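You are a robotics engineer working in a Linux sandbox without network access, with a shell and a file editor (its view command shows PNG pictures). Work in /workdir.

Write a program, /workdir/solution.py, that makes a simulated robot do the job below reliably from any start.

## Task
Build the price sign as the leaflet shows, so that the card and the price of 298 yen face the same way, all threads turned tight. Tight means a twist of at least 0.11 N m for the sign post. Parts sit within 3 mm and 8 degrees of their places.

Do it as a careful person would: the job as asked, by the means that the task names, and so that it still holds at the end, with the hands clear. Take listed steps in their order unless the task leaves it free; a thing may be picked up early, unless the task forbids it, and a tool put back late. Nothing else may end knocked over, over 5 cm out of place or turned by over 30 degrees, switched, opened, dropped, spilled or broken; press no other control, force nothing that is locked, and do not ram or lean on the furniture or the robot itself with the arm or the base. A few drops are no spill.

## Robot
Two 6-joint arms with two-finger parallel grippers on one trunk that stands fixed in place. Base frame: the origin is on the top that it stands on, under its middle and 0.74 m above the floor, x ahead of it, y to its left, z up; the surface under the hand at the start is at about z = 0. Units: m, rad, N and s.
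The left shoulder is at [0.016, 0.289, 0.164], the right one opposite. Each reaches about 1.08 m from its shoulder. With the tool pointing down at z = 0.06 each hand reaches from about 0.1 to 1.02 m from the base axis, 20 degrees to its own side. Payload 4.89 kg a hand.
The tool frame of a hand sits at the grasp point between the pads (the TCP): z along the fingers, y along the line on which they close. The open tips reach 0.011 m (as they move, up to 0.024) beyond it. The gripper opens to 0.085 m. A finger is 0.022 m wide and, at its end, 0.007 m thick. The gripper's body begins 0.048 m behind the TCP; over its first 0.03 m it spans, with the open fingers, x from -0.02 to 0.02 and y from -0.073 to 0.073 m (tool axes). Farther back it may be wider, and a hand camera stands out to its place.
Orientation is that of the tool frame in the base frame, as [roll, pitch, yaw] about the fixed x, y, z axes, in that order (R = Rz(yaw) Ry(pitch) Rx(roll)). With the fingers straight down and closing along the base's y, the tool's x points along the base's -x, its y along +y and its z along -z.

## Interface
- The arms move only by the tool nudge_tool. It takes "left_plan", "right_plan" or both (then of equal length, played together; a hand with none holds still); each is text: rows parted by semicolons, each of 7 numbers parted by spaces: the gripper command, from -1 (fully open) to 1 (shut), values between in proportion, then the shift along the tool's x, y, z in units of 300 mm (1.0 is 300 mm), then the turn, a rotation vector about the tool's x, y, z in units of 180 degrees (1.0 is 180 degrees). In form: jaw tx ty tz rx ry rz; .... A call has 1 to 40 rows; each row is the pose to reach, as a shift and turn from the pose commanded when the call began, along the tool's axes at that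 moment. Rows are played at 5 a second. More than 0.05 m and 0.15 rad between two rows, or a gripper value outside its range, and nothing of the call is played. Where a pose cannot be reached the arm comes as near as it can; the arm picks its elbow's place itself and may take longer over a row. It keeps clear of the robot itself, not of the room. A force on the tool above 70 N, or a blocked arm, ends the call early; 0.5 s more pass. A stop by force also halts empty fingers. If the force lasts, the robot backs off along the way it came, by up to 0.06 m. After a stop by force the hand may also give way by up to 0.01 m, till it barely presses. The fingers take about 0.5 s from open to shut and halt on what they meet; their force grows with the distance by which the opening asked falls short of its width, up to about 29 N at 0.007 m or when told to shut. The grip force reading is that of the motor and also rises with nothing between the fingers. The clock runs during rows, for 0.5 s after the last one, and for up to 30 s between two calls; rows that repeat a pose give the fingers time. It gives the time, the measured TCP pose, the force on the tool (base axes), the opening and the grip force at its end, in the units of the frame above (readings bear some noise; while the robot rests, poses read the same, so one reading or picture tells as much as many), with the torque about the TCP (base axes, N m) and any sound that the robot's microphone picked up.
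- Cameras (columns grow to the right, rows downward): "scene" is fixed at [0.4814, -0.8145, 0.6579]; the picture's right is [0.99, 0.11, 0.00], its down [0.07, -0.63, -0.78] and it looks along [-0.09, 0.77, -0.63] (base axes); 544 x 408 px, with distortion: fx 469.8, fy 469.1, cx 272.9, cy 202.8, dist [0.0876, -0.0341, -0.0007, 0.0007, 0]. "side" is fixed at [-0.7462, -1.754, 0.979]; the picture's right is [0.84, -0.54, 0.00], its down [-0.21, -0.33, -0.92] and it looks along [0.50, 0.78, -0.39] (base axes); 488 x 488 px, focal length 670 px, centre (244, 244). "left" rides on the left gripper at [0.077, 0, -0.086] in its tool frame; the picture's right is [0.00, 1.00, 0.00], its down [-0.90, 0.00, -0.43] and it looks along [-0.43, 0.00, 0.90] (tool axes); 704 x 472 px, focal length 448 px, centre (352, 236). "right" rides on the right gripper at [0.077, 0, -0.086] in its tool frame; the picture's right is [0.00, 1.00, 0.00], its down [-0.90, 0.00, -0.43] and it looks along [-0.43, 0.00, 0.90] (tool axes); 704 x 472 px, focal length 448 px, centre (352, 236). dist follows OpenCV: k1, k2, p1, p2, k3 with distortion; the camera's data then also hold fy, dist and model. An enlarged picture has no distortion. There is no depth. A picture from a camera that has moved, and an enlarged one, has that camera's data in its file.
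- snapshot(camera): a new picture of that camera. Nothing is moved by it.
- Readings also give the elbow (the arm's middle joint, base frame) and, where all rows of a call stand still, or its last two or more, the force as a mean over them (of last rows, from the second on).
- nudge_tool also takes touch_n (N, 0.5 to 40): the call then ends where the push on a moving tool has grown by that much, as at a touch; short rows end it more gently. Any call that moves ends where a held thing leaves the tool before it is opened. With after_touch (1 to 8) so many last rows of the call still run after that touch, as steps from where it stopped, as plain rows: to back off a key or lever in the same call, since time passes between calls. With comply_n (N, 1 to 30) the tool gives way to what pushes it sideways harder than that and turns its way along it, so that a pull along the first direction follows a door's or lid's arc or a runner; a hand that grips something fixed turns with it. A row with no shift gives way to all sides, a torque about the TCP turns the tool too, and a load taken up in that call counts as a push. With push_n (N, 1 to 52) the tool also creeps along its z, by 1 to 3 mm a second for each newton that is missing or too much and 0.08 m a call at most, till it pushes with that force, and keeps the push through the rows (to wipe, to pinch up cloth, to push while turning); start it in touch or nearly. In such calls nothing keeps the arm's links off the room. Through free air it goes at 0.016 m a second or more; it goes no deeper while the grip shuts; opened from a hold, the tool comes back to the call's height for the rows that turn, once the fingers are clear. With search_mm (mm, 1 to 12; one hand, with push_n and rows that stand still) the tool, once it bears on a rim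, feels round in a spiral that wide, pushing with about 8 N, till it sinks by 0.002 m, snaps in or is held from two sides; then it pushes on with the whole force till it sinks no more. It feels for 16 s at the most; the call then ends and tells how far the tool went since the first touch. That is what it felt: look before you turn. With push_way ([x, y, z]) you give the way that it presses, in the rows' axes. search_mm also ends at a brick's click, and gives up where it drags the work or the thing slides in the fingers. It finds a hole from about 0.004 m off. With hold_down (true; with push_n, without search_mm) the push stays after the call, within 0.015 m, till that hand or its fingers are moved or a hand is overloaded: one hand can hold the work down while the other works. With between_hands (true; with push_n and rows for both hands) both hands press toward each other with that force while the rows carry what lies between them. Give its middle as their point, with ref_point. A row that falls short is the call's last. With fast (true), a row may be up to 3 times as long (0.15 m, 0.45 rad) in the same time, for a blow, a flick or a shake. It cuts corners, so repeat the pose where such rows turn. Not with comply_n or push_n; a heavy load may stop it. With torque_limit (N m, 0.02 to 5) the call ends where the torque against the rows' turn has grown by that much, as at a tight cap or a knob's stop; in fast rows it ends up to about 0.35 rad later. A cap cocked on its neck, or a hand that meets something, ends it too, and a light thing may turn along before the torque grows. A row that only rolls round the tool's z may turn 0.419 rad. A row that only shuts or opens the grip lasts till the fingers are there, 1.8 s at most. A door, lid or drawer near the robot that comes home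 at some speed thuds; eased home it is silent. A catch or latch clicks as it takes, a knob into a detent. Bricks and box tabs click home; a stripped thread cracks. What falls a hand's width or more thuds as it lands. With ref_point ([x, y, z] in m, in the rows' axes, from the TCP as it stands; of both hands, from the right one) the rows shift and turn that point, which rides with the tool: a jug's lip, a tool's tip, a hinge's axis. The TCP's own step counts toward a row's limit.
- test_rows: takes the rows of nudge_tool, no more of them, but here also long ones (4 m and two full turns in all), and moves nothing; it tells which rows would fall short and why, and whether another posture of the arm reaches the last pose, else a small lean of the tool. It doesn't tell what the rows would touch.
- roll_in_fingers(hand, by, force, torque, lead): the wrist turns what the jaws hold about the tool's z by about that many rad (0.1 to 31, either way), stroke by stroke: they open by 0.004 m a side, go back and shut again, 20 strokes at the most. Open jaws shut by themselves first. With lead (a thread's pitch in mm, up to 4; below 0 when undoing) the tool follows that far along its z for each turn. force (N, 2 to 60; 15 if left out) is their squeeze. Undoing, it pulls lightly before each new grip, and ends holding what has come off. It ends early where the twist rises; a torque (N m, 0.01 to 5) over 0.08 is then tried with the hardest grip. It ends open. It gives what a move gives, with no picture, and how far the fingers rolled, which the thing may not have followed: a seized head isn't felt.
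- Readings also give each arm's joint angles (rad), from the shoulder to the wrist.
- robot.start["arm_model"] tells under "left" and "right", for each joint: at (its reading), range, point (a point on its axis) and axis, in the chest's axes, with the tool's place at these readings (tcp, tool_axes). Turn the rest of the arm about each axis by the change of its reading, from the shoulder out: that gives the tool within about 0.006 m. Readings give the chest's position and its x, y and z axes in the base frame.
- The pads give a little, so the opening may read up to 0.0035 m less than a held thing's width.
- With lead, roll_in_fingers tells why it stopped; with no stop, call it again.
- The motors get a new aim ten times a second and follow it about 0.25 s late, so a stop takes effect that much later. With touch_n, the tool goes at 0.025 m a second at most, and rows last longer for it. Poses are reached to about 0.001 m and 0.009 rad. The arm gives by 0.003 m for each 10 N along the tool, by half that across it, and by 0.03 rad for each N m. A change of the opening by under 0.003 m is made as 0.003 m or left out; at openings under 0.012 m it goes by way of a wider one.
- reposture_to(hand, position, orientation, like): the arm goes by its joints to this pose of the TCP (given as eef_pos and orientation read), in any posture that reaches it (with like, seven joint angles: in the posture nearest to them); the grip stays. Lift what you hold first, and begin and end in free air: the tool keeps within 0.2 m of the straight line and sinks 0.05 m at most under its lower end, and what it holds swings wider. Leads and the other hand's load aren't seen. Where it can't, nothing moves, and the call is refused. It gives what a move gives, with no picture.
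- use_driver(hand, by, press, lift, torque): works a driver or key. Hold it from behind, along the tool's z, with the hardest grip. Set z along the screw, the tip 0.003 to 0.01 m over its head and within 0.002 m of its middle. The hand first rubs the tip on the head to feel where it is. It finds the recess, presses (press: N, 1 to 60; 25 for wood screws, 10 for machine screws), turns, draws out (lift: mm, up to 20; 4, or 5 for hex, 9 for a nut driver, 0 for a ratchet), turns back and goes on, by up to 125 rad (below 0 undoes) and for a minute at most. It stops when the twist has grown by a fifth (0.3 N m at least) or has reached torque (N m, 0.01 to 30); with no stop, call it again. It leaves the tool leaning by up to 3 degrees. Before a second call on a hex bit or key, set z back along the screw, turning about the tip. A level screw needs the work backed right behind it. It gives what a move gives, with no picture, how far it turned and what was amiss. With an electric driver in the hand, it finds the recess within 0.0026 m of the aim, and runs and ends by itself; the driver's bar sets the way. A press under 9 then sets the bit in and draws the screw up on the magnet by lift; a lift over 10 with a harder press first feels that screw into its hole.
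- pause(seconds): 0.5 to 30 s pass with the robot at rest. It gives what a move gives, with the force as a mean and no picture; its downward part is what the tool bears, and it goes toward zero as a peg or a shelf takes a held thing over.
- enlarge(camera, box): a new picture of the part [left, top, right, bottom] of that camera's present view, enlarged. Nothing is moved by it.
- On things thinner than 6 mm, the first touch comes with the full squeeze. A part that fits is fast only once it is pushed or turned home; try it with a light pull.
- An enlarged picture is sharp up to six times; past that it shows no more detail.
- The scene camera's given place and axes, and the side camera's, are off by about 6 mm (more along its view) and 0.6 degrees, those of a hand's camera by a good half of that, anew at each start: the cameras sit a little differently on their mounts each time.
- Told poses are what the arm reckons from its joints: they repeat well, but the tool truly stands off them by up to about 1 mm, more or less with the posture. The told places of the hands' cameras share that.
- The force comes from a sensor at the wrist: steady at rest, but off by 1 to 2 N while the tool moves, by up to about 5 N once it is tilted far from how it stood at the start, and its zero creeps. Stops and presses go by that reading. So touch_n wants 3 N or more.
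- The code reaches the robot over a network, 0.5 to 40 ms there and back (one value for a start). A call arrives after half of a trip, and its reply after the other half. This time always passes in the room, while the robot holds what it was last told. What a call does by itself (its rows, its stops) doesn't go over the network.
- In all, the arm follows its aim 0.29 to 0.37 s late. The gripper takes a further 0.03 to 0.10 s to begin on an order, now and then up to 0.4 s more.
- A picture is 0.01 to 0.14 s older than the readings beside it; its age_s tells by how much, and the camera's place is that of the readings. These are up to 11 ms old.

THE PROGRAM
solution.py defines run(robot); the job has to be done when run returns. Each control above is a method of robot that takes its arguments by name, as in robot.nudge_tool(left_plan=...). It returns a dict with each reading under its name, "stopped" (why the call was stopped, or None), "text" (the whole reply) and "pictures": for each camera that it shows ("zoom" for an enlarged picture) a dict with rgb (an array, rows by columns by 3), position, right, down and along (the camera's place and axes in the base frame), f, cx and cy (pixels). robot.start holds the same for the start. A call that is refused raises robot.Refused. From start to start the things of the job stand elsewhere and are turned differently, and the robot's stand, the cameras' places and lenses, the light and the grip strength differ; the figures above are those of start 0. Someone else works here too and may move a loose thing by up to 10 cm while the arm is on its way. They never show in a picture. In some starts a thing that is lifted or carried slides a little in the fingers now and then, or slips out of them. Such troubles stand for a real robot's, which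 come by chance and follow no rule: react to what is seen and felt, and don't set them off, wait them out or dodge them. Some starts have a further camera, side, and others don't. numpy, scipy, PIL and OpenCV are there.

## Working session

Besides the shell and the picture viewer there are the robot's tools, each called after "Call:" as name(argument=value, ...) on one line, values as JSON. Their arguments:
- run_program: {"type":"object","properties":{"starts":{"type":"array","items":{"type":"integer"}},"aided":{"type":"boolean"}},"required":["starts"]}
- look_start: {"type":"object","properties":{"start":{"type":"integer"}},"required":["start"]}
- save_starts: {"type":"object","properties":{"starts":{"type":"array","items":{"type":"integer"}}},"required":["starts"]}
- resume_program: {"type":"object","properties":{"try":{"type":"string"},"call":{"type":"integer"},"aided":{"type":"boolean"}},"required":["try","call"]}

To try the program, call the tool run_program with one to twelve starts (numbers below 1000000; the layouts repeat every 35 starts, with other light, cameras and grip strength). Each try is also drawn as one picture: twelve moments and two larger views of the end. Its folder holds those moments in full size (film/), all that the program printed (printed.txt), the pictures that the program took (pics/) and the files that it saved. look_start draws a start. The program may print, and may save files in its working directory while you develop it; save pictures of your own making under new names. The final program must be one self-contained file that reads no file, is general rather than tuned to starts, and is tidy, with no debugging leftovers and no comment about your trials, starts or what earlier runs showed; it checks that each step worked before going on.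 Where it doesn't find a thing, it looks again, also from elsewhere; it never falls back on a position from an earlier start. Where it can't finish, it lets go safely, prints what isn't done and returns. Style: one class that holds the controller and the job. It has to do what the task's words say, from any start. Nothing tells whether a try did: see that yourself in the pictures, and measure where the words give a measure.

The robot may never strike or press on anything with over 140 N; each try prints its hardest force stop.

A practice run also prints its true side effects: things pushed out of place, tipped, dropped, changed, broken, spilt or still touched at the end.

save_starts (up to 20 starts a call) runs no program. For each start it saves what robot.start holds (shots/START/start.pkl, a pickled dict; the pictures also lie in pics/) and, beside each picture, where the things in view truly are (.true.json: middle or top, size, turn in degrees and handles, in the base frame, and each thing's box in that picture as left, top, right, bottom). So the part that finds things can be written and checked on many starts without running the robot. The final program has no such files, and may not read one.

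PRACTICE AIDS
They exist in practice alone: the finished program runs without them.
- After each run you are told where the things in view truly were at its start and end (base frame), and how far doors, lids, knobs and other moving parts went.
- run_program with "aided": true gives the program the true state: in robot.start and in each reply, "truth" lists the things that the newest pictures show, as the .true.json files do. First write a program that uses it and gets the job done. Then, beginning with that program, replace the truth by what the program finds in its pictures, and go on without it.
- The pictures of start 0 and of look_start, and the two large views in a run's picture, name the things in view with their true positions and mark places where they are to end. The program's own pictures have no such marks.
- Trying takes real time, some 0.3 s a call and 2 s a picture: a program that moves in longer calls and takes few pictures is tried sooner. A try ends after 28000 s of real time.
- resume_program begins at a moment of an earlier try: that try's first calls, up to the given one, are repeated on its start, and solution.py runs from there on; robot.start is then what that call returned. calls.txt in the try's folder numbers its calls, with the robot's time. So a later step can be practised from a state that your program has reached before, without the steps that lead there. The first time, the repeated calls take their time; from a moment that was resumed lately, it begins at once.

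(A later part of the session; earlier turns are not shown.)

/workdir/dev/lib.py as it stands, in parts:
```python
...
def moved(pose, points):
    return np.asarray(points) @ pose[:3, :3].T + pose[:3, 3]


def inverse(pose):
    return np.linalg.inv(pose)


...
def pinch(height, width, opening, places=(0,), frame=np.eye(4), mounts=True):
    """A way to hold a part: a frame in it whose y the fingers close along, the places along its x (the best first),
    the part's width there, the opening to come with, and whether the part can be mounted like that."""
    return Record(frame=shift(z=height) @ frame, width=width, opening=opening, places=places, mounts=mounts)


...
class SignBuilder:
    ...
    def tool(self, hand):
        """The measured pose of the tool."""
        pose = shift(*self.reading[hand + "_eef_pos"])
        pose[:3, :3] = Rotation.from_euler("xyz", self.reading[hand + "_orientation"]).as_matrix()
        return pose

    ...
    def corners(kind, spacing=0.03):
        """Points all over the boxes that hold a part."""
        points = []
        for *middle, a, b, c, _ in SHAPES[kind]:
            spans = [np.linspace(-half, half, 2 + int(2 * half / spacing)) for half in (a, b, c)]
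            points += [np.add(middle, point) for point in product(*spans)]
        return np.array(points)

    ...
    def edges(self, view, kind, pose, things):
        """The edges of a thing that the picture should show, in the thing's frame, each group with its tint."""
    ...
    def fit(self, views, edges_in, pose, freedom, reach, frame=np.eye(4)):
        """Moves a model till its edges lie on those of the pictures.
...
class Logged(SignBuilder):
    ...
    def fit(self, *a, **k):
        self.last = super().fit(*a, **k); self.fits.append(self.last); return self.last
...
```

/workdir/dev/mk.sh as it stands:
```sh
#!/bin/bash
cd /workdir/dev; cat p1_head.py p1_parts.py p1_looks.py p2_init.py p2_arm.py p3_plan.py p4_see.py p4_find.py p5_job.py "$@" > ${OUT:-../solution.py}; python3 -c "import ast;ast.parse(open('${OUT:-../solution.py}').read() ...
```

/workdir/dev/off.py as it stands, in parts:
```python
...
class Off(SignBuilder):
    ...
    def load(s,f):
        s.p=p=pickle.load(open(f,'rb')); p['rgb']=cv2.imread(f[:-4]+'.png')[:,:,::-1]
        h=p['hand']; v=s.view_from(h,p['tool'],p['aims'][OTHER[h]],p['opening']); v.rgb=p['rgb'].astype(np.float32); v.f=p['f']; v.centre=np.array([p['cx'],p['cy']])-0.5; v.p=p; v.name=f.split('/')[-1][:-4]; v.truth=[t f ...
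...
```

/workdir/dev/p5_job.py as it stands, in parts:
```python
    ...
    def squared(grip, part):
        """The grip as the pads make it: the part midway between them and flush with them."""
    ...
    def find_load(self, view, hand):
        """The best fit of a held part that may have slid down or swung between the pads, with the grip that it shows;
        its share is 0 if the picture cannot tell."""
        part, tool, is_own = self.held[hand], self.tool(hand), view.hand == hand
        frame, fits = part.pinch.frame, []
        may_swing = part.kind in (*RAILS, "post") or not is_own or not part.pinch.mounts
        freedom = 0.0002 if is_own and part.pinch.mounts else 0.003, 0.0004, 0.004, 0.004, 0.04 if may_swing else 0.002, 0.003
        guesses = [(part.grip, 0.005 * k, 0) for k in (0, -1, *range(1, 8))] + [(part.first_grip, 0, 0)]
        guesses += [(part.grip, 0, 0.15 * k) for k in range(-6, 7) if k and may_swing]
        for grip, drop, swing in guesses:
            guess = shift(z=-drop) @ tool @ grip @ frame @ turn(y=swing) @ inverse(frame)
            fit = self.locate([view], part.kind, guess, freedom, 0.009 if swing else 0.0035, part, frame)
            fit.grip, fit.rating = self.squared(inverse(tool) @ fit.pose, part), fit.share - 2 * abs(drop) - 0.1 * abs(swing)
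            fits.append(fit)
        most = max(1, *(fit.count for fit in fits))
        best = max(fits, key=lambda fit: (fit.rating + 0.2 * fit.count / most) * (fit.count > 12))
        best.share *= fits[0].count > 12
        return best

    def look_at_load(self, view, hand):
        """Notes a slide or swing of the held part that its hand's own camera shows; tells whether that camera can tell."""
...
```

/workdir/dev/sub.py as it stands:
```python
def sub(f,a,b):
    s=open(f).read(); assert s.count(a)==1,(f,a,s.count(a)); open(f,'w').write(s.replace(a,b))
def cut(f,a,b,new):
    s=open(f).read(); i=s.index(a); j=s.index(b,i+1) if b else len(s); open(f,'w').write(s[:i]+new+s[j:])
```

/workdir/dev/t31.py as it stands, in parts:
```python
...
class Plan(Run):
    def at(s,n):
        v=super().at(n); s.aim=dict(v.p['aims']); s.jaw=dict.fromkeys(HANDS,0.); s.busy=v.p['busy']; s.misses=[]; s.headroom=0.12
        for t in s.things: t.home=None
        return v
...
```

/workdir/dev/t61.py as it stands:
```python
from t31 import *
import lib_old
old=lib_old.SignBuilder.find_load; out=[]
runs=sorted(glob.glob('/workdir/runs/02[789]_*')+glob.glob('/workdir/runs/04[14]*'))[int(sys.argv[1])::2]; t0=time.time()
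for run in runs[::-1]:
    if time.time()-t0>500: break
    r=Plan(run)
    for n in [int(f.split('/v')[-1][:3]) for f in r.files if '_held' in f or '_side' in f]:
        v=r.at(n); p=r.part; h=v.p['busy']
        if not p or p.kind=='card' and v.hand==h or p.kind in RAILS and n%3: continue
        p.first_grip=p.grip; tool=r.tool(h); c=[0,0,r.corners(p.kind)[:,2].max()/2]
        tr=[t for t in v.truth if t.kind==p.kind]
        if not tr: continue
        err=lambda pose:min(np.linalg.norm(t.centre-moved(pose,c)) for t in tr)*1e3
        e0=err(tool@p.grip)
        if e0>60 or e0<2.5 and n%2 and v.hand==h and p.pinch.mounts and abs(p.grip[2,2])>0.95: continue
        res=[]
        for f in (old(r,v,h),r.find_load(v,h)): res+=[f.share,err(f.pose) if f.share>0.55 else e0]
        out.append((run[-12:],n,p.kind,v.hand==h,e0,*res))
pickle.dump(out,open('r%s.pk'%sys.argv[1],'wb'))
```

```bash
cd /workdir/dev; cat p4_see.py | sed -n 1,245p; cat t31.py
```

```text
    # ------------------------------------------------------------------ pictures

    def picture(self, hand, window=None):
        """A new picture from the hand's camera, or an enlarged part of one."""
        if window is None:
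            data = self.robot.snapshot(camera=hand)["pictures"][hand]
        else:
            data = self.robot.enlarge(camera=hand, box=[int(value) for value in window])["pictures"]["zoom"]
        view = self.view_from(hand, self.tool(hand), self.tool(OTHER[hand]), self.opening(hand))
        view.rgb, view.f, view.centre = data["rgb"].astype(np.float32), data["f"], np.array([data["cx"], data["cy"]]) - 0.5
        return view

    def close_up(self, hand, points):
        """An enlarged picture of the points."""
        pixels = self.project(self.view_from(hand, self.tool(hand), self.tool(OTHER[hand]), 0), points)
        half = PICTURE_SIZE / 2 * np.clip((np.ptp(pixels, axis=0) / PICTURE_SIZE).max() * 1.15 + 0.03, 0.2, 1)
        middle = np.clip((pixels.min(0) + pixels.max(0)) / 2, half, PICTURE_SIZE - half)
        return self.picture(hand, [*(middle - half), *(middle + half)])

    def view_from(self, hand, tool, other_tool, opening):
        """The camera's data for this pose of the tool, with the parts of the robot that may stand in its way."""
        tip = self.tip_reach(opening)
        fingers = np.array([box(length, width, tip - back, tip - front, y=side * (opening / 2 + inner + width / 2))
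                            for length, inner, width, back, front in FINGER for side in (-1, 1)])
        own, other = self.arm_shape(hand, tool), self.arm_shape(OTHER[hand], other_tool)
        spheres = [TRUNK, self.hand_shape(other_tool, self.opening(OTHER[hand]))]
        spheres += ([own.near, own.middle] if own else []) + ([other.near, other.middle, other.far] if other else [])
        return Record(hand=hand, tool=tool, fingers=fingers, spheres=np.vstack(spheres), masks=None,
                      f=FOCAL_LENGTH, centre=PICTURE_SIZE / 2)

    def camera(self, view):
        return view.tool @ self.mounts[view.hand]

    def project(self, view, points):
        """Columns and rows at which the points show."""
        local = moved(inverse(self.camera(view)), points)
        return local[..., :2] / np.maximum(local[..., 2:], 1e-3) * view.f + view.centre

    def colours(self, view, pixels):
        """Red, green and blue at these pixels, with the camera's colour cast taken out."""
        where = np.moveaxis(pixels[..., ::-1], -1, 0)
        planes = [map_coordinates(view.rgb[..., i], where, order=1, mode="nearest") for i in range(3)]
        return np.stack(planes, -1) / self.greys[view.hand]

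    @staticmethod
    def tint(colours, name):
        """A measure that falls from a surface of this kind to what lies around it."""
        red, green, blue = np.moveaxis(colours, -1, 0)
        if name in ("red", "orange"):
            return (red - green) / (red + green + 0.15)
        if name in ("yellow", "wood"):
            return (green - blue) / (green + blue + 0.15)
        return np.sqrt((green + 2 * blue) / 3) if name == "bright" else -np.sqrt((2 * red + green) / 3)

    @staticmethod
    def entry(solids, origin, rays, shrink=0.0):
        """After what share of each ray it first enters one of the solids; infinite if it never does."""
        start, half, rays = origin - solids[:, :3], solids[:, 3:6] - shrink, rays[:, None] + 1e-12
        first, last = (-half * np.sign(rays) - start) / rays, (half * np.sign(rays) - start) / rays
        square, inner = (rays[..., :2] ** 2).sum(2), (rays[..., :2] * start[:, :2]).sum(2)
        rest = inner ** 2 - square * ((start[:, :2] ** 2).sum(1) - half[:, 0] ** 2)
        root, is_drum = np.sign(rest) * np.sqrt(np.abs(rest)), solids[:, 6] > 0
        first[:, is_drum, :2] = ((-inner - root) / square)[:, is_drum, None]
        last[:, is_drum, :2] = ((-inner + root) / square)[:, is_drum, None]
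        first, last = first.max(2), last.min(2)
        return np.where((first < last) & (last > 0), first, np.inf).min(1)

    def in_sight(self, view, points, things, merging=None):
        """Which points the picture shows; with merging, not those in front of a thing of that colour either."""
        eye, pixels = self.camera(view)[:3, 3], self.project(view, points)
        rays = points - eye
        seen = ((pixels > 4) & (pixels < PICTURE_SIZE - 5)).all(1)
        seen &= self.entry(view.fingers, self.mounts[view.hand][:3, 3], rays @ view.tool[:3, :3]) > 1
        centres = view.spheres[:, :3] - eye
        shares = np.clip(rays @ centres.T / (rays ** 2).sum(1)[:, None], 0, 1)
        squares = (centres ** 2).sum(1) - shares * (2 * rays @ centres.T - shares * (rays ** 2).sum(1)[:, None])
        seen &= (squares > (view.spheres[:, 3] + 0.004) ** 2).all(1)
        for thing in things:
            share = self.entry(SHAPES[thing.kind], moved(inverse(thing.pose), eye), rays @ thing.pose[:3, :3], 0.0004)
            seen &= np.isinf(share) if merging and BODY.get(thing.kind) == merging else share > 1
        return seen

    # ------------------------------------------------------------------ fitting models to edges

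    @staticmethod
    def outline(corners, pixels):
        """Points on the outline of a convex piece whose corners show at these pixels, and the outline's way at each."""
        order = cv2.convexHull(pixels.astype(np.float32), returnPoints=False)[:, 0]
        points, ways = [], []
        for a, b in zip(corners[order], corners[np.roll(order, -1)]):
            length = np.linalg.norm(b - a)
            count = 1 if length < 0.003 else int(np.clip(length / 0.003, 4, 40))
            points.append(a + np.outer((np.arange(count) + 0.7) / (count + 0.4), b - a))
            ways.append(np.tile((b - a) / length, (count, 1)))
        return np.vstack(points), np.vstack(ways), pixels[order]

    def edges(self, view, kind, pose, things):
        """The edges of a thing that the picture should show, in the thing's frame, each group with its tint."""
        pieces, groups = looks(kind, pose), []
        outlines = [self.outline(corners, self.project(view, moved(pose, corners))) for *_, corners in pieces]
        hulls = [hull for (_, is_body, _), (*_, hull) in zip(pieces, outlines) if is_body]
        for (tint, is_body, _), (points, ways, own) in zip(pieces, outlines):
            places = moved(pose, points)
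            if is_body:
                seen, pixels = self.in_sight(view, places, things, tint), self.project(view, places)[:, None]
                for hull in hulls:
                    inward = unit(np.roll(hull, -1, 0) - hull)[:, ::-1] * [-1, 1]
                    seen &= hull is own or ((pixels - hull) * inward).sum(2).min(1) < 0.1
            else:
                seen = self.in_sight(view, places, things + [Record(kind=kind, pose=pose)] * (kind != "leaflet"))
            groups.append((tint, points[seen], ways[seen]))
        return groups

    def find_edges(self, view, pose, tint, points, ways, reach):
        """Across each edge, within reach: the pixel where the tint falls most, the edge's normal and that fall."""
        places = moved(pose, points)
        pixels = self.project(view, places)
        along = unit(self.project(view, moved(pose, points + 1e-4 * ways)) - pixels)
        normals = along[:, ::-1] * [1, -1]
        width = float(np.clip(reach * view.f / np.linalg.norm(places - self.camera(view)[:3, 3], axis=1).mean(), 1.5, 60))
        steps = np.arange(-int(width * 2) - 8, int(width * 2) + 9) / 2
        grid = pixels[:, None, None] + steps[:, None, None] * normals[:, None, None] + np.arange(-1, 2)[:, None] * along[:, None, None]
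        colours = self.colours(view, grid).mean(2)
        either_way = tint in ("any", "shiny")
        profile = np.sqrt(colours) if either_way else self.tint(colours, tint)
        fall = -gaussian_filter1d(profile, 1.6, axis=1, order=1)[:, 7:-7] * 6
        fall = np.abs(fall).mean(2) if either_way else fall
        steps, rows = steps[7:-7], np.arange(len(points))
        peaks = (fall[:, 1:-1] >= fall[:, :-2]) & (fall[:, 1:-1] > fall[:, 2:])
        best = (np.minimum(fall[:, 1:-1], 0.25 + 0.2 * fall[:, 1:-1]) * peaks * (1 - 0.5 * (steps[1:-1] / width) ** 2)).argmax(1) + 1
        before, at, after = fall[rows, best - 1], fall[rows, best], fall[rows, best + 1]
        offsets = steps[best] + np.clip(0.25 * (before - after) / np.minimum(before - 2 * at + after, -1e-9), -0.25, 0.25)
        return pixels + offsets[:, None] * normals, normals, np.maximum(at, 0) * peaks[rows, best - 1], width

    def fit(self, views, edges_in, pose, freedom, reach, frame=np.eye(4)):
        """Moves a model till its edges lie on those of the pictures.

        freedom: how far it may be off along and about the axes of a frame in it. Gives the pose, the share
        of the edges that were found there, that of the first piece's worst side, their number, and how uncertain each
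        of the six values remains.
        """
        freedom, values, start = np.array(freedom, float), np.zeros(6), pose

        def posed(values):
            return start @ frame @ shift(*values[:3] * freedom[:3]) @ turn(*values[3:] * freedom[3:]) @ inverse(frame)
        for reach in np.geomspace(reach, 0.0008, 2 + int(np.log2(reach / 0.0008) * 1.3)).tolist() + [0.0008]:
            pose = posed(values)
            sets = [(view, points, *self.find_edges(view, pose, tint, points, ways, reach), piece, tint not in ("any", "dim"))
                    for view in views for piece, (tint, points, ways) in enumerate(edges_in(view, pose)) if len(points)]
            if not sets:
                return Record(pose=start, share=0.0, worst=0.0, count=0, doubt=freedom)
            falls = np.concatenate([entry[4] for entry in sets])
            widths, pieces, telling = np.vstack([np.tile(entry[5:], (len(entry[4]), 1)) for entry in sets]).T

            def misses(values):
                return np.concatenate([((self.project(view, moved(posed(values), points)) - found) * normals).sum(1)
                                       for view, points, found, normals, *_ in sets])
            miss = misses(values)
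            slopes = np.stack([(misses(values + 0.01 * axis) - miss) / 0.01 for axis in np.eye(6)], 1)
            change = np.zeros(6)
            for scale in (1, 0.6, 0.4, 0.25, 0.25):
                spread = np.maximum(scale * widths, 0.5)
                weights = np.clip(falls / FAINT - 0.5, 0, 1) / (1 + ((miss + slopes @ change) / spread) ** 2) ** 2 / spread
                stiffness = slopes.T @ (slopes * weights[:, None]) + np.eye(6)
                change = -np.linalg.solve(stiffness, slopes.T @ (weights * miss) + values)
            values, miss = values + change, miss + slopes @ change
        found = (falls > FAINT) & (np.abs(miss) < np.maximum(widths, 1.3))
        facing = np.concatenate([np.arctan2(*entry[3].T) for entry in sets])
        sides = (pieces * 4 + np.round(facing * 2 / np.pi) % 4).astype(int)
        sizes = np.bincount(sides)[sides]
        weights = telling * np.minimum(sizes, 6) / sizes
        worst = min((found[sides == side].mean() for side in range(4) if (sides == side).sum() > 9), default=1.0)
        return Record(pose=posed(values), share=weights @ found / max(weights.sum(), 1), worst=worst, count=telling.sum(),
                      doubt=np.sqrt(np.diag(np.linalg.inv(stiffness))) * freedom)

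    def standing_near(self, pose, but):
        return [thing for thing in self.things if thing is not but and apart(thing.pose, pose) < 0.4]

    def locate(self, views, kind, pose, freedom, reach, but=None, frame=np.eye(4)):
        """Fits a thing of this kind to the pictures, from about this pose."""
        near = self.standing_near(pose, but)
        return self.fit(views, lambda view, at: self.edges(view, kind, at, near), pose, freedom, reach, frame)

    def locate_on_table(self, views, kind, pose, play, reach, but=None, loose=0.0):
        """Fits a thing that may have slid or turned on what it rests on; a loose one may also lean otherwise."""
        spin = 0 if kind in ROUND_KINDS and stands(pose) else play * (10 if stands(pose) else 20)
        middle = inverse(pose) @ shift(*moved(pose, self.corners(kind).mean(0)))
        freedom = play, play, loose, loose * 40, loose * 40, spin
        fits = [self.locate(views, kind, pose, freedom, reach, but, middle)]
        if kind in ("post", "tube") and not stands(pose) and fits[0].share > 0.2:
            # The gleams along a lying metal part are easily taken for its edges.
            fits += [self.locate(views, kind, shift(*aside * pose[:3, 1]) @ fits[0].pose, freedom, 0.003, but, middle)
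                     for aside in (-0.006, -0.003, 0.003, 0.006)]
        return max(fits, key=lambda fit: fit.share)

    def locate_seated(self, views, part, pose):
        """Fits a part that sits on a holder at about this pose; one that leans in its slot is given upright, with its lean."""
        if part.kind not in (*LEANING, "flag"):
            return self.locate(views, part.kind, pose, (0.001, 0.001, 0.0015, 0.02, 0.015, 0.01), 0.004, part)
        slot = shift(z=-0.078 * (part.kind == "flag"))
        if part.kind == "card":
            slot = inverse(max(ON_EDGE, key=lambda rest: rest[2, :3] @ pose[2, :3]))
        freedom = 0.002, 0.0007, 0, 0.02, 0, 0.02
        fit = max((self.locate(views, part.kind, pose @ slot @ turn(x=lean) @ inverse(slot), freedom, 0.004, part, slot)
                   for lean in (0, 0.025, -0.025, 0.055, -0.055)), key=lambda fit: fit.share)
        fit.lean = rotation_vector(inverse(pose @ slot) @ fit.pose @ slot)[0]
        fit.pose = fit.pose @ slot @ turn(x=-fit.lean) @ inverse(slot)
        return fit

    def calibrate(self, hand, views):
        """Finds how the camera sits on the hand from its pictures of the fully open fingers."""
        greys = [view.rgb[(view.rgb.min(2) > 70) & (np.ptp(view.rgb, axis=2) < 0.25 * view.rgb.max(2))] for view in views]
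        self.greys[hand] = np.median(np.vstack(greys), axis=0)
        groups, shares = [], np.linspace(0, 1, 12)[:, None]
        for tint, *ends in FINGER_EDGES:
            for side, (a, b) in ((1, ends), (-1, ends[::-1])):
                a, b = np.multiply([a, b], [1e-3, side * 1e-3, 1e-3])
                groups.append((tint, a + shares * (b - a), np.tile(unit(b - a), (12, 1))))

        def edges_in(view, pose):
            shown = [np.abs(2 * self.project(view, moved(pose, points)) - PICTURE_SIZE) < PICTURE_SIZE - 12 for _, points, _ in groups]
            return [(tint, points[ok], ways[ok]) for (tint, points, ways), ok in zip(groups, np.all(shown, 2))]
        views = [Record(**{**vars(view), "tool": np.eye(4)}) for view in views]
        fits = []
        for guess in sorted(product((0, 0.0045, -0.0045, 0.009, -0.009), repeat=3), key=np.linalg.norm)[:57]:
            fits.append(self.fit(views, edges_in, shift(*guess), [0.004] * 3 + [0.008] * 3, 0.006))
            if fits[-1].share > 0.85:
                break
        result = max(fits, key=lambda fit: fit.share)
        if result.share > 0.6:
            self.mounts[hand] = inverse(result.pose) @ self.mounts[hand]
        return result.share > 0.6

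    def locate_with_load(self, views, holder, freedom, reach, guess=None):
        """Fits a thing together with the parts that sit firmly on it, from where it was or from a guess."""
        members = [(holder, np.eye(4))] + [(part, part.seat) for part in self.things if part.holder is holder]

        def edges_in(view, pose):
            things = [Record(kind=part.kind, pose=pose @ seat) for part, seat in members]
            others = [thing for thing in self.standing_near(pose, holder) if thing.holder is not holder]
            return [(tint, moved(seat, points), ways @ seat[:3, :3].T) for thing, (_, seat) in zip(things, members)
                    if thing.kind not in (*LEANING, "flag")
                    for tint, points, ways in self.edges(view, thing.kind, thing.pose, others + [t for t in things if t is not thing])]
        return self.fit(views, edges_in, holder.pose if guess is None else guess, freedom, reach)

from off import *
class Plan(Run):
    def at(s,n):
        v=super().at(n); s.aim=dict(v.p['aims']); s.jaw=dict.fromkeys(HANDS,0.); s.busy=v.p['busy']; s.misses=[]; s.headroom=0.12
        for t in s.things: t.home=None
        return v
    def opening(s,h): return 0.04
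    def target(s,name): st=next(x for x in STEPS if x[0]==name); return Record(holder=s.sign,seat=shift(st[1],0,st[2]),entry=st[3])
def desc(w): return w and '%s w%.0f h%.0f tilt %.0f lean %.0f gap %.3f %s'%(w.hand,w.pinch.width*1e3,w.pinch.frame[2,3]*1e3,np.degrees(np.arccos(-w.grip[2,2].clip(-1,1))),np.degrees(np.arccos(-w.tool[2,2].clip(-1,1))),w.gap,'direct' if w.direct else '')
if __name__=='__main__':
    r=Plan('026_start16'); r.at(65); p=r.get('tile yen'); T=r.target('tile yen'); print(p.pose[:3,2],p.pose[:3,3])
    ways=list(islice(r.rated_grasps(p,r.pose_of(T)),16)); print(len(r.grasps(p)),len(ways))
    for w in ways[:16:2]:
        with r.supposing(p):
            h=w.hand; r.suppose_parked(h,w.park); r.held[h],r.aim[h]=p,shift(z=0.03)@w.tool; p.grip,p.pinch=w.grip,w.pinch
            spots=list(islice(r.free_spots(h,p,[FALLEN['tile'][0]@turn(z=y) for y in (0,np.pi)]),200)); roomy=[x for x in spots if r.placing(h,p,p,x.seat,[0])[1]>0.008]
            print(desc(w),len(spots),len(roomy),max([r.placing(h,p,p,x.seat,[0])[1] for x in spots[:40]],default=0))
```

```bash
cd /workdir/dev; python3 - <<'E'
from sub import *
sub('p5_job.py','''        most = max(1, *(fit.count for fit in fits))
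        best = max(fits, key=lambda fit: (fit.rating + 0.2 * fit.count / most) * (fit.count > 12))
''','''        # A guess is not to win by hiding the part's edges.
        best = max(fits, key=lambda fit: (fit.rating + 0.2 * min(fit.count / max(fits[0].count, 1), 1)) * (fit.count > 12))
''')
E
cp r0.pk r0a.pk; cp r1.pk r1a.pk
OUT=lib.py ./mk.sh x_log.py; (OMP_NUM_THREADS=1 python3 t61.py 0 & OMP_NUM_THREADS=1 python3 t61.py 1; wait) 2>&1 | tail -3
cat > t62.py <<'E'
import pickle
o=pickle.load(open('r0.pk','rb'))+pickle.load(open('r1.pk','rb'))
print(len(o),'bad old',sum(x[6]>3 for x in o),'new',sum(x[8]>3 for x in o))
for x in o:
    if abs(x[6]-x[8])>1.5: print(*x[:4],*['%.2f'%v for v in x[4:]])
E
python3 t62.py
```

```text
607 bad old 87 new 84
041_start351 92 tile True 6.66 1.00 3.75 0.93 8.80
044_start356 96 tube False 0.66 0.71 3.07 0.67 0.45
044_start356 98 tube False 4.48 0.61 25.29 0.00 4.48
044_start356 101 tube False 3.65 0.75 25.64 0.00 3.65
028_start136 140 tile True 7.24 0.86 5.53 0.83 8.80
028_start114 117 tile True 0.45 0.97 3.89 0.95 1.82
028_start108 66 tile True 0.54 1.00 7.10 1.00 10.77
/027_start30 71 tube False 0.64 0.86 19.60 0.81 0.53
```

```bash
cd /workdir/dev; cat > t63.py <<'E'
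from t31 import *
for run,n in (('044_start204',53),('041_start351',92),('028_start136',140),('028_start108',66)):
    r=Plan('/workdir/runs/'+run); v=r.at(n); p=r.part; h=v.p['busy']; p.first_grip=p.grip; tool=r.tool(h); c=[0,0,r.corners(p.kind)[:,2].max()/2]
    tr=[t for t in v.truth if t.kind==p.kind]
    err=lambda pose:min(np.linalg.norm(t.centre-moved(pose,c)) for t in tr)*1e3
    fits=[]; orig=r.locate
    def loc(*a,**k):
        f=orig(*a,**k); fits.append(f); return f
    r.locate=loc
    f=r.find_load(v,h)
    print(run,n,'mounts',p.pinch.mounts,'w',p.pinch.width,'grip22 %.2f'%p.grip[2,2],'e0 %.1f'%err(tool@p.grip),'best %.2f/%d e%.1f'%(f.share,f.count,err(f.pose)))
    print('   ',' '.join('%.2f/%d:%.0f'%(g.share,g.count,err(g.pose)) for g in fits[:10]))
E
python3 t63.py
```

```text
044_start204 53 mounts True w 0.005 grip22 -1.00 e0 0.5 best 0.93/40 e0.6
    0.93/40:1 0.69/44:7 0.86/36:7 0.86/36:7 0.86/32:12 0.86/28:18 1.00/19:30 1.00/19:30 0.95/18:32 0.93/40:1
041_start351 92 mounts True w 0.005 grip22 -1.00 e0 6.7 best 0.93/40 e8.8
    0.93/40:9 1.00/23:4 0.93/40:9 0.88/39:16 0.96/24:20 0.95/20:27 0.95/18:26 0.70/10:39 0.70/10:39 0.93/40:9
028_start136 140 mounts True w 0.005 grip22 -1.00 e0 7.2 best 0.83/23 e8.8
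    0.75/24:5 0.83/23:9 0.75/24:5 0.86/14:6 0.86/14:5 0.75/12:15 0.75/11:20 1.00/7:28 1.00/7:27 0.75/24:5
028_start108 66 mounts False w 0.036 grip22 -0.59 e0 0.5 best 1.00/62 e10.8
    0.96/56:1 0.97/55:1 0.96/56:1 1.00/49:7 0.58/54:13 0.70/65:17 0.50/66:26 0.57/66:37 0.60/66:37 0.96/56:1
```

```bash
cd /workdir/dev; cat > t64.py <<'E'
from t31 import *
out=[]
runs=sorted(glob.glob('/workdir/runs/02[789]_*')+glob.glob('/workdir/runs/04[14]*'))[int(sys.argv[1])::2]; t0=time.time()
for run in runs[::-1]:
    if time.time()-t0>520: break
    r=Plan(run); orig=r.locate; fits=[]
    def loc(*a,**k):
        f=orig(*a,**k); fits.append(f); return f
    r.locate=loc
    for n in [int(f.split('/v')[-1][:3]) for f in r.files if '_held' in f or '_side' in f]:
        v=r.at(n); p=r.part; h=v.p['busy']
        if not p or p.kind=='card' and v.hand==h or p.kind in RAILS and n%3: continue
        p.first_grip=p.grip; tool=r.tool(h); c=[0,0,r.corners(p.kind)[:,2].max()/2]
        tr=[t for t in v.truth if t.kind==p.kind]
        if not tr: continue
        err=lambda pose:min(np.linalg.norm(t.centre-moved(pose,c)) for t in tr)*1e3
        e0=err(tool@p.grip)
        if e0>60: continue
        fits.clear(); r.find_load(v,h)
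        out.append((run[-12:],n,p.kind,v.hand==h,p.pinch.mounts,e0,[(f.rating,f.count,err(f.pose),f.share) for f in fits]))
pickle.dump(out,open('s%s.pk'%sys.argv[1],'wb'))
E
(OMP_NUM_THREADS=1 python3 t64.py 0 & OMP_NUM_THREADS=1 python3 t64.py 1; wait) 2>&1 | tail -3
cat > t65.py <<'E'
import pickle, numpy as np
o=pickle.load(open('s0.pk','rb'))+pickle.load(open('s1.pk','rb')); print(len(o))
for ev in (0,0.1,0.2,0.3):
  for bias in (0,0.03,0.06,0.1,0.15):
    errs=[]
    for run,n,kind,own,m,e0,fits in o:
        sc=[(r+ev*min(c/max(fits[0][1],1),1)+bias*(i==0))*(c>12) for i,(r,c,e,s) in enumerate(fits)]
        r,c,e,s=fits[int(np.argmax(sc))]
        errs.append(e if s>0.55 and fits[0][1]>12 else e0)
    errs=np.array(errs); print(ev,bias,(errs>3).sum(),(errs>5).sum(),(errs>10).sum(),'%.2f'%errs.mean())
E
python3 t65.py
```

```text
786
0 0 90 70 59 3.28
0 0.03 82 65 56 3.15
0 0.06 80 65 56 3.14
0 0.1 79 65 56 3.14
0 0.15 80 65 57 3.15
0.1 0 85 67 57 3.19
0.1 0.03 81 66 56 3.16
0.1 0.06 79 66 56 3.15
0.1 0.1 79 65 56 3.14
0.1 0.15 80 65 57 3.15
0.2 0 85 68 57 3.19
0.2 0.03 79 66 56 3.15
0.2 0.06 79 65 56 3.14
0.2 0.1 79 65 57 3.15
0.2 0.15 80 65 57 3.15
0.3 0 83 67 56 3.17
0.3 0.03 78 65 55 3.14
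0.3 0.06 78 64 56 3.14
0.3 0.1 78 64 56 3.14
0.3 0.15 80 65 56 3.14
```

```bash
cd /workdir/dev; python3 - <<'E'
from sub import *
sub('p5_job.py','''            fit.grip, fit.rating = self.squared(inverse(tool) @ fit.pose, part), fit.share - 2 * abs(drop) - 0.1 * abs(swing)
            fits.append(fit)
        # A guess is not to win by hiding the part's edges.
        best = max(fits, key=lambda fit: (fit.rating + 0.2 * min(fit.count / max(fits[0].count, 1), 1)) * (fit.count > 12))
''','''            fits.append(fit)
            # A guess loses by how far it departs from the present grip, and by how many of the part's edges it hides.
            fit.rating = fit.share - 0.06 * (len(fits) > 1) - 2 * abs(drop) - 0.1 * abs(swing)
            fit.rating += 0.2 * min(fit.count / max(fits[0].count, 1), 1)
        best = max(fits, key=lambda fit: fit.rating * (fit.count > 12))
        best.grip = self.squared(inverse(tool) @ best.pose, part)
''')
E
./mk.sh x_log.py x_lose.py; OUT=lib.py ./mk.sh x_log.py; python3 t63.py
```

```text
044_start204 53 mounts True w 0.005 grip22 -1.00 e0 0.5 best 0.93/40 e0.6
    0.93/40:1 0.69/44:7 0.86/36:7 0.86/36:7 0.86/32:12 0.86/28:18 1.00/19:30 1.00/19:30 0.95/18:32 0.93/40:1
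041_start351 92 mounts True w 0.005 grip22 -1.00 e0 6.7 best 0.93/40 e8.8
    0.93/40:9 1.00/23:4 0.93/40:9 0.88/39:16 0.96/24:20 0.95/20:27 0.95/18:26 0.70/10:39 0.70/10:39 0.93/40:9
028_start136 140 mounts True w 0.005 grip22 -1.00 e0 7.2 best 0.75/24 e4.8
    0.75/24:5 0.83/23:9 0.75/24:5 0.86/14:6 0.86/14:5 0.75/12:15 0.75/11:20 1.00/7:28 1.00/7:27 0.75/24:5
028_start108 66 mounts False w 0.036 grip22 -0.59 e0 0.5 best 0.96/56 e0.7
    0.96/56:1 0.97/55:1 0.96/56:1 1.00/49:7 0.58/54:13 0.70/65:17 0.50/66:26 0.57/66:37 0.60/66:37 0.96/56:1
```

Call:
run_program(starts=[351,359,204,356], aided=true)

```text
start 351: the program ran to its end; ended at 1554 s after 580 calls; force stops 0; side effects: none; picture: runs/046_start351/film.png
truly, at the start (base frame, m): spacer tube middle [0.141, -0.2, 0.026], turned -151.0 degrees; red end cap middle [0.122, 0.128, 0.013], turned 9.0 degrees; spacer tube middle [0.187, 0.076, 0.026], turned -74.0 degrees; red end cap middle [0.38, -0.367, 0.013], turned -15.0 degrees; black price rail middle [0.016, 0.214, 0.011], turned 72.0 degrees; red card rail middle [0.207, -0.197, 0.011], turned -89.0 degrees; yen tile middle [0.27, 0.527, 0.034], turned -102.0 degrees; eight tile middle [0.249, 0.429, 0.034], turned -102.0 degrees; two tile middle [0.238, 0.381, 0.034], turned -102.0 degrees; nine tile middle [0.228, 0.332, 0.034], turned -102.0 degrees; croquette card middle [0.502, 0.392, 0.051], turned -92.0 degrees; orange offer flag middle [0.349, -0.306, 0.033], turned 156.0 degrees; sign post middle [0.34, -0.088, 0.088], turned 83.0 degrees; sign post middle [0.33, -0.167, 0.088], turned 83.0 degrees; price sign leaflet middle [0.531, -0.1, 0.133], turned -88.0 degrees; card rack middle [0.503, 0.392, 0.01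], turned -92.0 degrees
truly, at the end (base frame, m): spacer tube middle [0.31, 0.005, 0.098], turned 180.0 degrees; red end cap middle [0.31, 0.215, 0.159], turned -18.0 degrees; spacer tube middle [0.309, 0.214, 0.098], turned -74.0 degrees; red end cap middle [0.31, 0.005, 0.159], turned 105.0 degrees; black price rail middle [0.31, 0.11, 0.061], turned -90.0 degrees; red card rail middle [0.31, 0.11, 0.135], turned -90.0 degrees; yen tile middle [0.309, 0.046, 0.084], turned -90.0 degrees; eight tile middle [0.309, 0.089, 0.084], turned -90.0 degrees; two tile middle [0.309, 0.175, 0.084], turned -90.0 degrees; nine tile middle [0.309, 0.132, 0.084], turned -90.0 degrees; croquette card middle [0.31, 0.11, 0.175], turned -90.0 degrees; orange offer flag middle [0.31, 0.11, 0.241], turned -90.0 degrees; sign post middle [0.31, 0.215, 0.086], turned 120.0 degrees; sign post middle [0.31, 0.005, 0.086], turned 120.0 degrees; tasting cup middle [0.294, -0.68, 0.025], turned 90.0 degrees; tasting cup middle [0.376, -0.68, 0.025], turned 90.0 degrees

start 359: the program ran to its end; ended at 1484 s after 550 calls; force stops 0; side effects: none; picture: runs/046_start359/film.png
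truly, at the start (base frame, m): spacer tube middle [0.202, -0.014, 0.026], turned 139.0 degrees; red end cap middle [0.315, -0.358, 0.013], turned 141.0 degrees; spacer tube middle [0.192, 0.098, 0.026], turned 144.0 degrees; red end cap middle [0.252, -0.319, 0.013], turned 135.0 degrees; black price rail middle [0.163, 0.254, 0.011], turned 74.0 degrees; red card rail middle [0.27, -0.062, 0.011], turned -88.0 degrees; yen tile middle [0.302, 0.479, 0.034], turned -83.0 degrees; eight tile middle [0.314, 0.38, 0.034], turned -83.0 degrees; two tile middle [0.321, 0.33, 0.034], turned -83.0 degrees; nine tile middle [0.327, 0.28, 0.034], turned -83.0 degrees; croquette card middle [0.517, 0.216, 0.051], turned -124.0 degrees; orange offer flag middle [0.368, -0.391, 0.033], turned -65.0 degrees; sign post middle [0.394, -0.176, 0.088], turned 71.0 degrees; sign post middle [0.368, -0.251, 0.088], turned 71.0 degrees; price sign leaflet middle [0.586, -0.178, 0.133], turned -94.0 degrees; card rack middle [0.518, 0.216, 0.01], turned -124.0 degrees
truly, at the end (base frame, m): spacer tube middle [0.36, -0.045, 0.098], turned 138.0 degrees; red end cap middle [0.36, -0.045, 0.159], turned -99.0 degrees; spacer tube middle [0.36, 0.165, 0.098], turned 114.0 degrees; red end cap middle [0.36, 0.165, 0.159], turned -60.0 degrees; black price rail middle [0.36, 0.06, 0.061], turned 90.0 degrees; red card rail middle [0.36, 0.06, 0.135], turned -90.0 degrees; yen tile middle [0.361, -0.004, 0.084], turned -90.0 degrees; eight tile middle [0.361, 0.038, 0.084], turned -90.0 degrees; two tile middle [0.36, 0.125, 0.084], turned -90.0 degrees; nine tile middle [0.36, 0.081, 0.084], turned -90.0 degrees; croquette card middle [0.361, 0.06, 0.175], turned -90.0 degrees;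 orange offer flag middle [0.361, 0.06, 0.241], turned 90.0 degrees; sign post middle [0.36, 0.165, 0.086], turned 7.0 degrees; sign post middle [0.36, -0.045, 0.086], turned 90.0 degrees; tasting cup middle [0.344, -0.73, 0.025], turned 90.0 degrees; tasting cup middle [0.262, -0.73, 0.025], turned 90.0 degrees

start 204: the program ran to its end; ended at 1553 s after 662 calls; force stops 0; side effects: none; picture: runs/046_start204/film.png
truly, at the start (base frame, m): spacer tube middle [0.145, -0.175, 0.026], turned -44.0 degrees; red end cap middle [0.198, -0.311, 0.013], turned -62.0 degrees; spacer tube middle [0.279, -0.266, 0.026], turned 6.0 degrees; red end cap middle [0.234, -0.378, 0.013], turned -24.0 degrees; black price rail middle [0.243, 0.103, 0.011], turned 89.0 degrees; red card rail middle [0.169, 0.033, 0.011], turned 93.0 degrees; yen tile middle [0.306, 0.41, 0.034], turned -89.0 degrees; eight tile middle [0.308, 0.31, 0.034], turned -89.0 degrees; two tile middle [0.309, 0.26, 0.034], turned -89.0 degrees; nine tile middle [0.31, 0.21, 0.034], turned -89.0 degrees; croquette card middle [0.427, 0.286, 0.051], turned -60.0 degrees; orange offer flag middle [0.395, -0.52, 0.033], turned -115.0 degrees; sign post middle [0.373, -0.206, 0.088], turned 104.0 degrees; sign post middle [0.392, -0.284, 0.088], turned 104.0 degrees; price sign leaflet middle [0.637, -0.187, 0.133], turned -83.0 degrees; peg block middle [0.382, -0.245, 0.012], turned -76.0 degrees
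truly, at the end (base frame, m): spacer tube middle [0.36, 0.115, 0.098], turned 165.0 degrees; red end cap middle [0.36, 0.115, 0.159], turned -75.0 degrees; spacer tube middle [0.361, -0.095, 0.098], turned 7.0 degrees; red end cap middle [0.36, -0.094, 0.159], turned 6.0 degrees; black price rail middle [0.36, 0.011, 0.061], turned 90.0 degrees; red card rail middle [0.36, 0.01, 0.135], turned 90.0 degrees; yen tile middle [0.36, -0.053, 0.084], turned -90.0 degrees; eight tile middle [0.36, -0.01, 0.084], turned -90.0 degrees; two tile middle [0.36, 0.075, 0.084], turned -90.0 degrees; nine tile middle [0.36, 0.032, 0.084], turned -90.0 degrees; croquette card middle [0.359, 0.01, 0.175], turned -90.0 degrees; orange offer flag middle [0.359, 0.01, 0.241], turned 90.0 degrees; sign post middle [0.36, 0.115, 0.086], turned 120.0 degrees; sign post middle [0.36, -0.095, 0.086], turned 90.0 degrees; tasting cup middle [0.344, -0.78, 0.025], turned 90.0 degrees; tasting cup middle [0.262, -0.78, 0.025], turned 90.0 degrees

start 356: the program ran to its end; ended at 1306 s after 502 calls; force stops 0; side effects: none; picture: runs/046_start356/film.png
truly, at the start (base frame, m): spacer tube middle [0.306, -0.256, 0.026], turned 98.0 degrees; red end cap middle [0.439, -0.278, 0.013], turned -179.0 degrees; spacer tube middle [0.371, -0.331, 0.026], turned -123.0 degrees; red end cap middle [0.294, -0.094, 0.013], turned -112.0 degrees; black price rail middle [0.241, 0.335, 0.011], turned -87.0 degrees; red card rail middle [0.445, 0.189, 0.011], turned -86.0 degrees; yen tile middle [0.35, 0.526, 0.034], turned -92.0 degrees; eight tile middle [0.346, 0.426, 0.034], turned -92.0 degrees; two tile middle [0.344, 0.376, 0.034], turned -92.0 degrees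; nine tile middle [0.342, 0.326, 0.034], turned -92.0 degrees; croquette card middle [0.436, 0.429, 0.051], turned -87.0 degrees; orange offer flag middle [0.294, -0.323, 0.033], turned -50.0 degrees; sign post middle [0.414, -0.134, 0.088], turned 114.0 degrees; sign post middle [0.446, -0.207, 0.088], turned 114.0 degrees; price sign leaflet middle [0.639, -0.103, 0.133], turned -87.0 degrees; card rack middle [0.437, 0.429, 0.01], turned -87.0 degrees
truly, at the end (base frame, m): spacer tube middle [0.359, 0.216, 0.098], turned -44.0 degrees; red end cap middle [0.357, 0.006, 0.159], turned -42.0 degrees; spacer tube middle [0.357, 0.005, 0.098], turned -155.0 degrees; red end cap middle [0.359, 0.215, 0.159], turned -142.0 degrees; black price rail middle [0.358, 0.11, 0.061], turned -91.0 degrees; red card rail middle [0.358, 0.11, 0.135], turned -91.0 degrees; yen tile middle [0.357, 0.045, 0.084], turned -91.0 degrees; eight tile middle [0.358, 0.088, 0.084], turned -90.0 degrees; two tile middle [0.358, 0.175, 0.084], turned -91.0 degrees; nine tile middle [0.358, 0.132, 0.084], turned -91.0 degrees; croquette card middle [0.356, 0.109, 0.175], turned -91.0 degrees; orange offer flag middle [0.352, 0.109, 0.241], turned 90.0 degrees; sign post middle [0.359, 0.215, 0.086], turned 149.0 degrees; sign post middle [0.357, 0.005, 0.086], turned 119.0 degrees; tasting cup middle [0.344, -0.68, 0.025], turned 90.0 degrees; clay teapot middle [0.193, -0.807, 0.032], turned 0.0 degrees
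```

```bash
cd /workdir; for r in runs/046_*; do echo == $r; grep -E "REMOVING|INSPECT|INSP .* NO|TROUBLE|tight |STOP|BUILT|FAIL|STRAIGHT|SOUND" $r/log.txt | cut -c1-190; done; cat runs/046_start356/printed.txt | tail -5
```

```text
== runs/046_start204
239 c93 v22   tight left z0.05 n14 17 18 16 19 22 21 30 29
264 c107 v25 TROUBLE post: FORCED no run-down
578 c271 v34   tight left z0.16 n18 18 16 17 13 7 11 9 21 | z-0.02 n18 20 15 3 6 5 -2 11 17 | z-0.10 n18 21 22 16 11 10 17 17 32
834 c391 v63 REMOVING tube
866 c404 v65 INSPECT 6
873 c406 v66   INSP tube NO 0.19/44 [-0.8 -0.2 -2.0] true-est [-23.9 -108.2 -87.0] tilt 90
882 c408 v67   INSP tube NO 0.33/44 [-0.4 0.6 -1.3] true-est [-24.2 -108.0 -87.0] tilt 90
890 c410 v68   INSP tube NO 0.17/44 [-0.5 0.3 -0.1] true-est [-24.1 -108.1 -87.0] tilt 90
890 c410 v68 TROUBLE red rail: the tube is no longer in its place
904 c414 v70 INSPECT 5
954 c431 v75 TROUBLE tube: the tube sits too far askew in the fingers
996 c445 v79 INSPECT 5
1087 c475 v88 INSPECT 6
1266 c558 v107 REMOVING cap
1353 c609 v116   STRAIGHT 0.99/120 0.40/141 0.35/125 true-est [0.6 -0.2 0.0] tilt 0
1353 c609 v116 INSPECT 5
1360 c611 v117   INSP cap NO 0.00/33 [0.0 0.0 -0.0] true-est [95.3 -102.5 -148.0] tilt 90
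1368 c613 v118   INSP cap NO 0.06/33 [-0.3 0.1 -0.0] true-est [95.5 -102.4 -148.0] tilt 90
1375 c615 v119   INSP cap NO 0.03/31 [0.4 0.0 -0.0] true-est [95.4 -102.4 -148.0] tilt 90
1375 c615 v119 TROUBLE flag: the cap is no longer in its place
1389 c619 v121 INSPECT 4
1537 c658 v131 INSPECT 5
1553 c662 v132 BUILT The sign is built.
== runs/046_start351
272 c119 v23   tight left z0.12 n18 27 22 11 8 4 16 22 21 | z0.06 n3 21 27 33
299 c134 v26 TROUBLE post: FORCED no run-down
487 c196 v32   tight right z-0.07 n15 23 26 22 24 10 5 25 31
536 c211 v36 TROUBLE black rail: the black rail sits too far askew in the fingers
921 c354 v71 REMOVING tile 2
953 c368 v73 INSPECT 6
960 c370 v74   INSP tile 2 NO 0.14/41 [-0.5 0.0 0.0] true-est [45.1 -2.3 9.0] tilt 4
960 c370 v74   INSP tube NO 0.32/44 [-0.3 0.2 -0.1] true-est [0.4 -1.1 15.0] tilt 0
968 c372 v75   INSP tile 2 NO 0.08/41 [-0.9 -0.0 -0.0] true-est [45.6 -1.5 9.0] tilt 4
968 c372 v75   INSP tube NO 0.28/44 [-0.4 -0.3 1.2] true-est [0.4 -2.0 15.0] tilt 0
978 c374 v76   INSP tile 2 NO 0.04/45 [-1.0 -0.0 0.0] true-est [45.5 -3.0 9.0] tilt 4
978 c374 v76   INSP tube NO 0.39/44 [0.0 0.3 0.1] true-est [0.3 -2.1 15.0] tilt 0
978 c374 v76 TROUBLE red rail: the tile 2 is no longer in its place
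1046 c384 v81 INSPECT 4
1206 c424 v96 INSPECT 6
1392 c513 v117 REMOVING cap
1454 c544 v124   STRAIGHT 0.99/94 0.34/116 0.52/97 true-est [0.3 -0.2 0.0] tilt 0
1454 c544 v124 INSPECT 5
1460 c546 v125   INSP cap NO 0.35/32 [-0.3 -0.6 -0.9] true-est [-19.8 128.0 -146.0] tilt 0
1467 c548 v126   INSP cap NO 0.00/32 [0.0 -0.0 -0.0] true-est [-19.5 129.6 -146.0] tilt 0
1476 c551 v127   INSP cap NO 0.03/32 [0.4 0.0 -0.0] true-est [-19.5 129.5 -146.0] tilt 0
1476 c551 v127 TROUBLE flag: the cap is no longer in its place
1495 c557 v129 INSPECT 4
1541 c577 v134 INSPECT 5
1554 c580 v135 BUILT The sign is built.
== runs/046_start356
226 c89 v22   tight left z-0.02 n12 17 20 13 19 24 19 33 33
253 c103 v25 TROUBLE post: FORCED no run-down
424 c149 v32   tight left z0.08 n7 12 13 9 12 11 27 28
726 c281 v61 REMOVING tube
762 c295 v63 INSPECT 6
769 c297 v64   INSP tube NO 0.21/44 [-0.4 0.2 0.2] true-est [62.4 -171.3 -87.0] tilt 90
777 c299 v65   INSP tube NO 0.15/45 [-0.3 0.5 -1.3] true-est [59.8 -171.6 -87.0] tilt 90
784 c301 v66   INSP tube NO 0.15/45 [-0.8 0.4 0.1] true-est [60.2 -171.5 -87.0] tilt 90
784 c301 v66 TROUBLE red rail: the tube is no longer in its place
804 c307 v69 INSPECT 5
932 c342 v79 INSPECT 6
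1100 c420 v98 REMOVING cap
1165 c452 v105   STRAIGHT 0.67/98 0.53/88 0.42/112 true-est [-0.3 0.0 0.0] tilt 0
1165 c452 v105 INSPECT 5
1172 c454 v106   INSP cap NO 0.35/34 [-0.3 0.4 1.4] true-est [-36.1 -102.7 -148.0] tilt 90
1181 c456 v107   INSP cap NO 0.00/32 [0.0 0.0 0.0] true-est [-36.2 -102.9 -148.0] tilt 90
1188 c458 v108   INSP cap NO 0.00/30 [0.0 0.0 0.0] true-est [-35.9 -102.5 -148.0] tilt 90
1188 c458 v108 TROUBLE flag: the cap is no longer in its place
1199 c462 v110 INSPECT 4
1289 c498 v120 INSPECT 5
1306 c502 v121 BUILT The sign is built.
== runs/046_start359
99 c41 v19   STOP stopped in row 22 (left hand): the held thing left the tool; the commanded pose is now the measured one
99 c41 v19   SOUND {'heard': 'thud'}
99 c41 v19 TROUBLE post: the left arm did not get there (stopped in row 22 (left hand): the held thing left the tool; the commanded pose is now the measured one)
130 c50 v22 TROUBLE post: no hand gets at the post
372 c126 v34   tight right z-0.04 n11 15 15 14 18 16 13 24 26
397 c140 v37 TROUBLE post: FORCED no run-down
561 c188 v43   tight right z-0.05 n9 12 16 15 18 13 18 24 39
887 c327 v77 REMOVING tile 2
916 c340 v79 INSPECT 6
924 c343 v80   INSP tile 2 NO 0.06/41 [1.1 -0.1 -0.0] true-est [42.8 1.3 0.0] tilt 0
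932 c345 v81   INSP tile 2 NO 0.00/41 [0.0 0.0 0.0] true-est [42.8 1.4 0.0] tilt 0
939 c347 v82   INSP tile 2 NO 0.10/45 [2.1 0.0 0.0] true-est [42.8 1.2 0.0] tilt 0
939 c347 v82 TROUBLE red rail: the tile 2 is no longer in its place
981 c355 v86 INSPECT 5
1085 c390 v95 INSPECT 6
1249 c469 v114 REMOVING cap
1312 c500 v121   STRAIGHT 1.00/83 0.38/114 0.29/104 true-est [-0.2 0.9 0.0] tilt 0
1312 c500 v121 INSPECT 5
1319 c502 v122   INSP cap NO 0.00/32 [0.0 -0.0 0.0] true-est [-181.1 -104.3 0.0] tilt 0
1327 c504 v123   INSP cap NO 0.03/32 [0.1 0.0 -0.0] true-est [-181.2 -104.5 0.0] tilt 0
1338 c508 v124   INSP cap NO 0.03/30 [-0.1 -0.0 -0.1] true-est [-181.3 -104.0 0.0] tilt 0
1338 c508 v124 TROUBLE flag: the cap is no longer in its place
1391 c522 v130 INSPECT 4
1468 c547 v136 INSPECT 5
1484 c550 v137 BUILT The sign is built.
```

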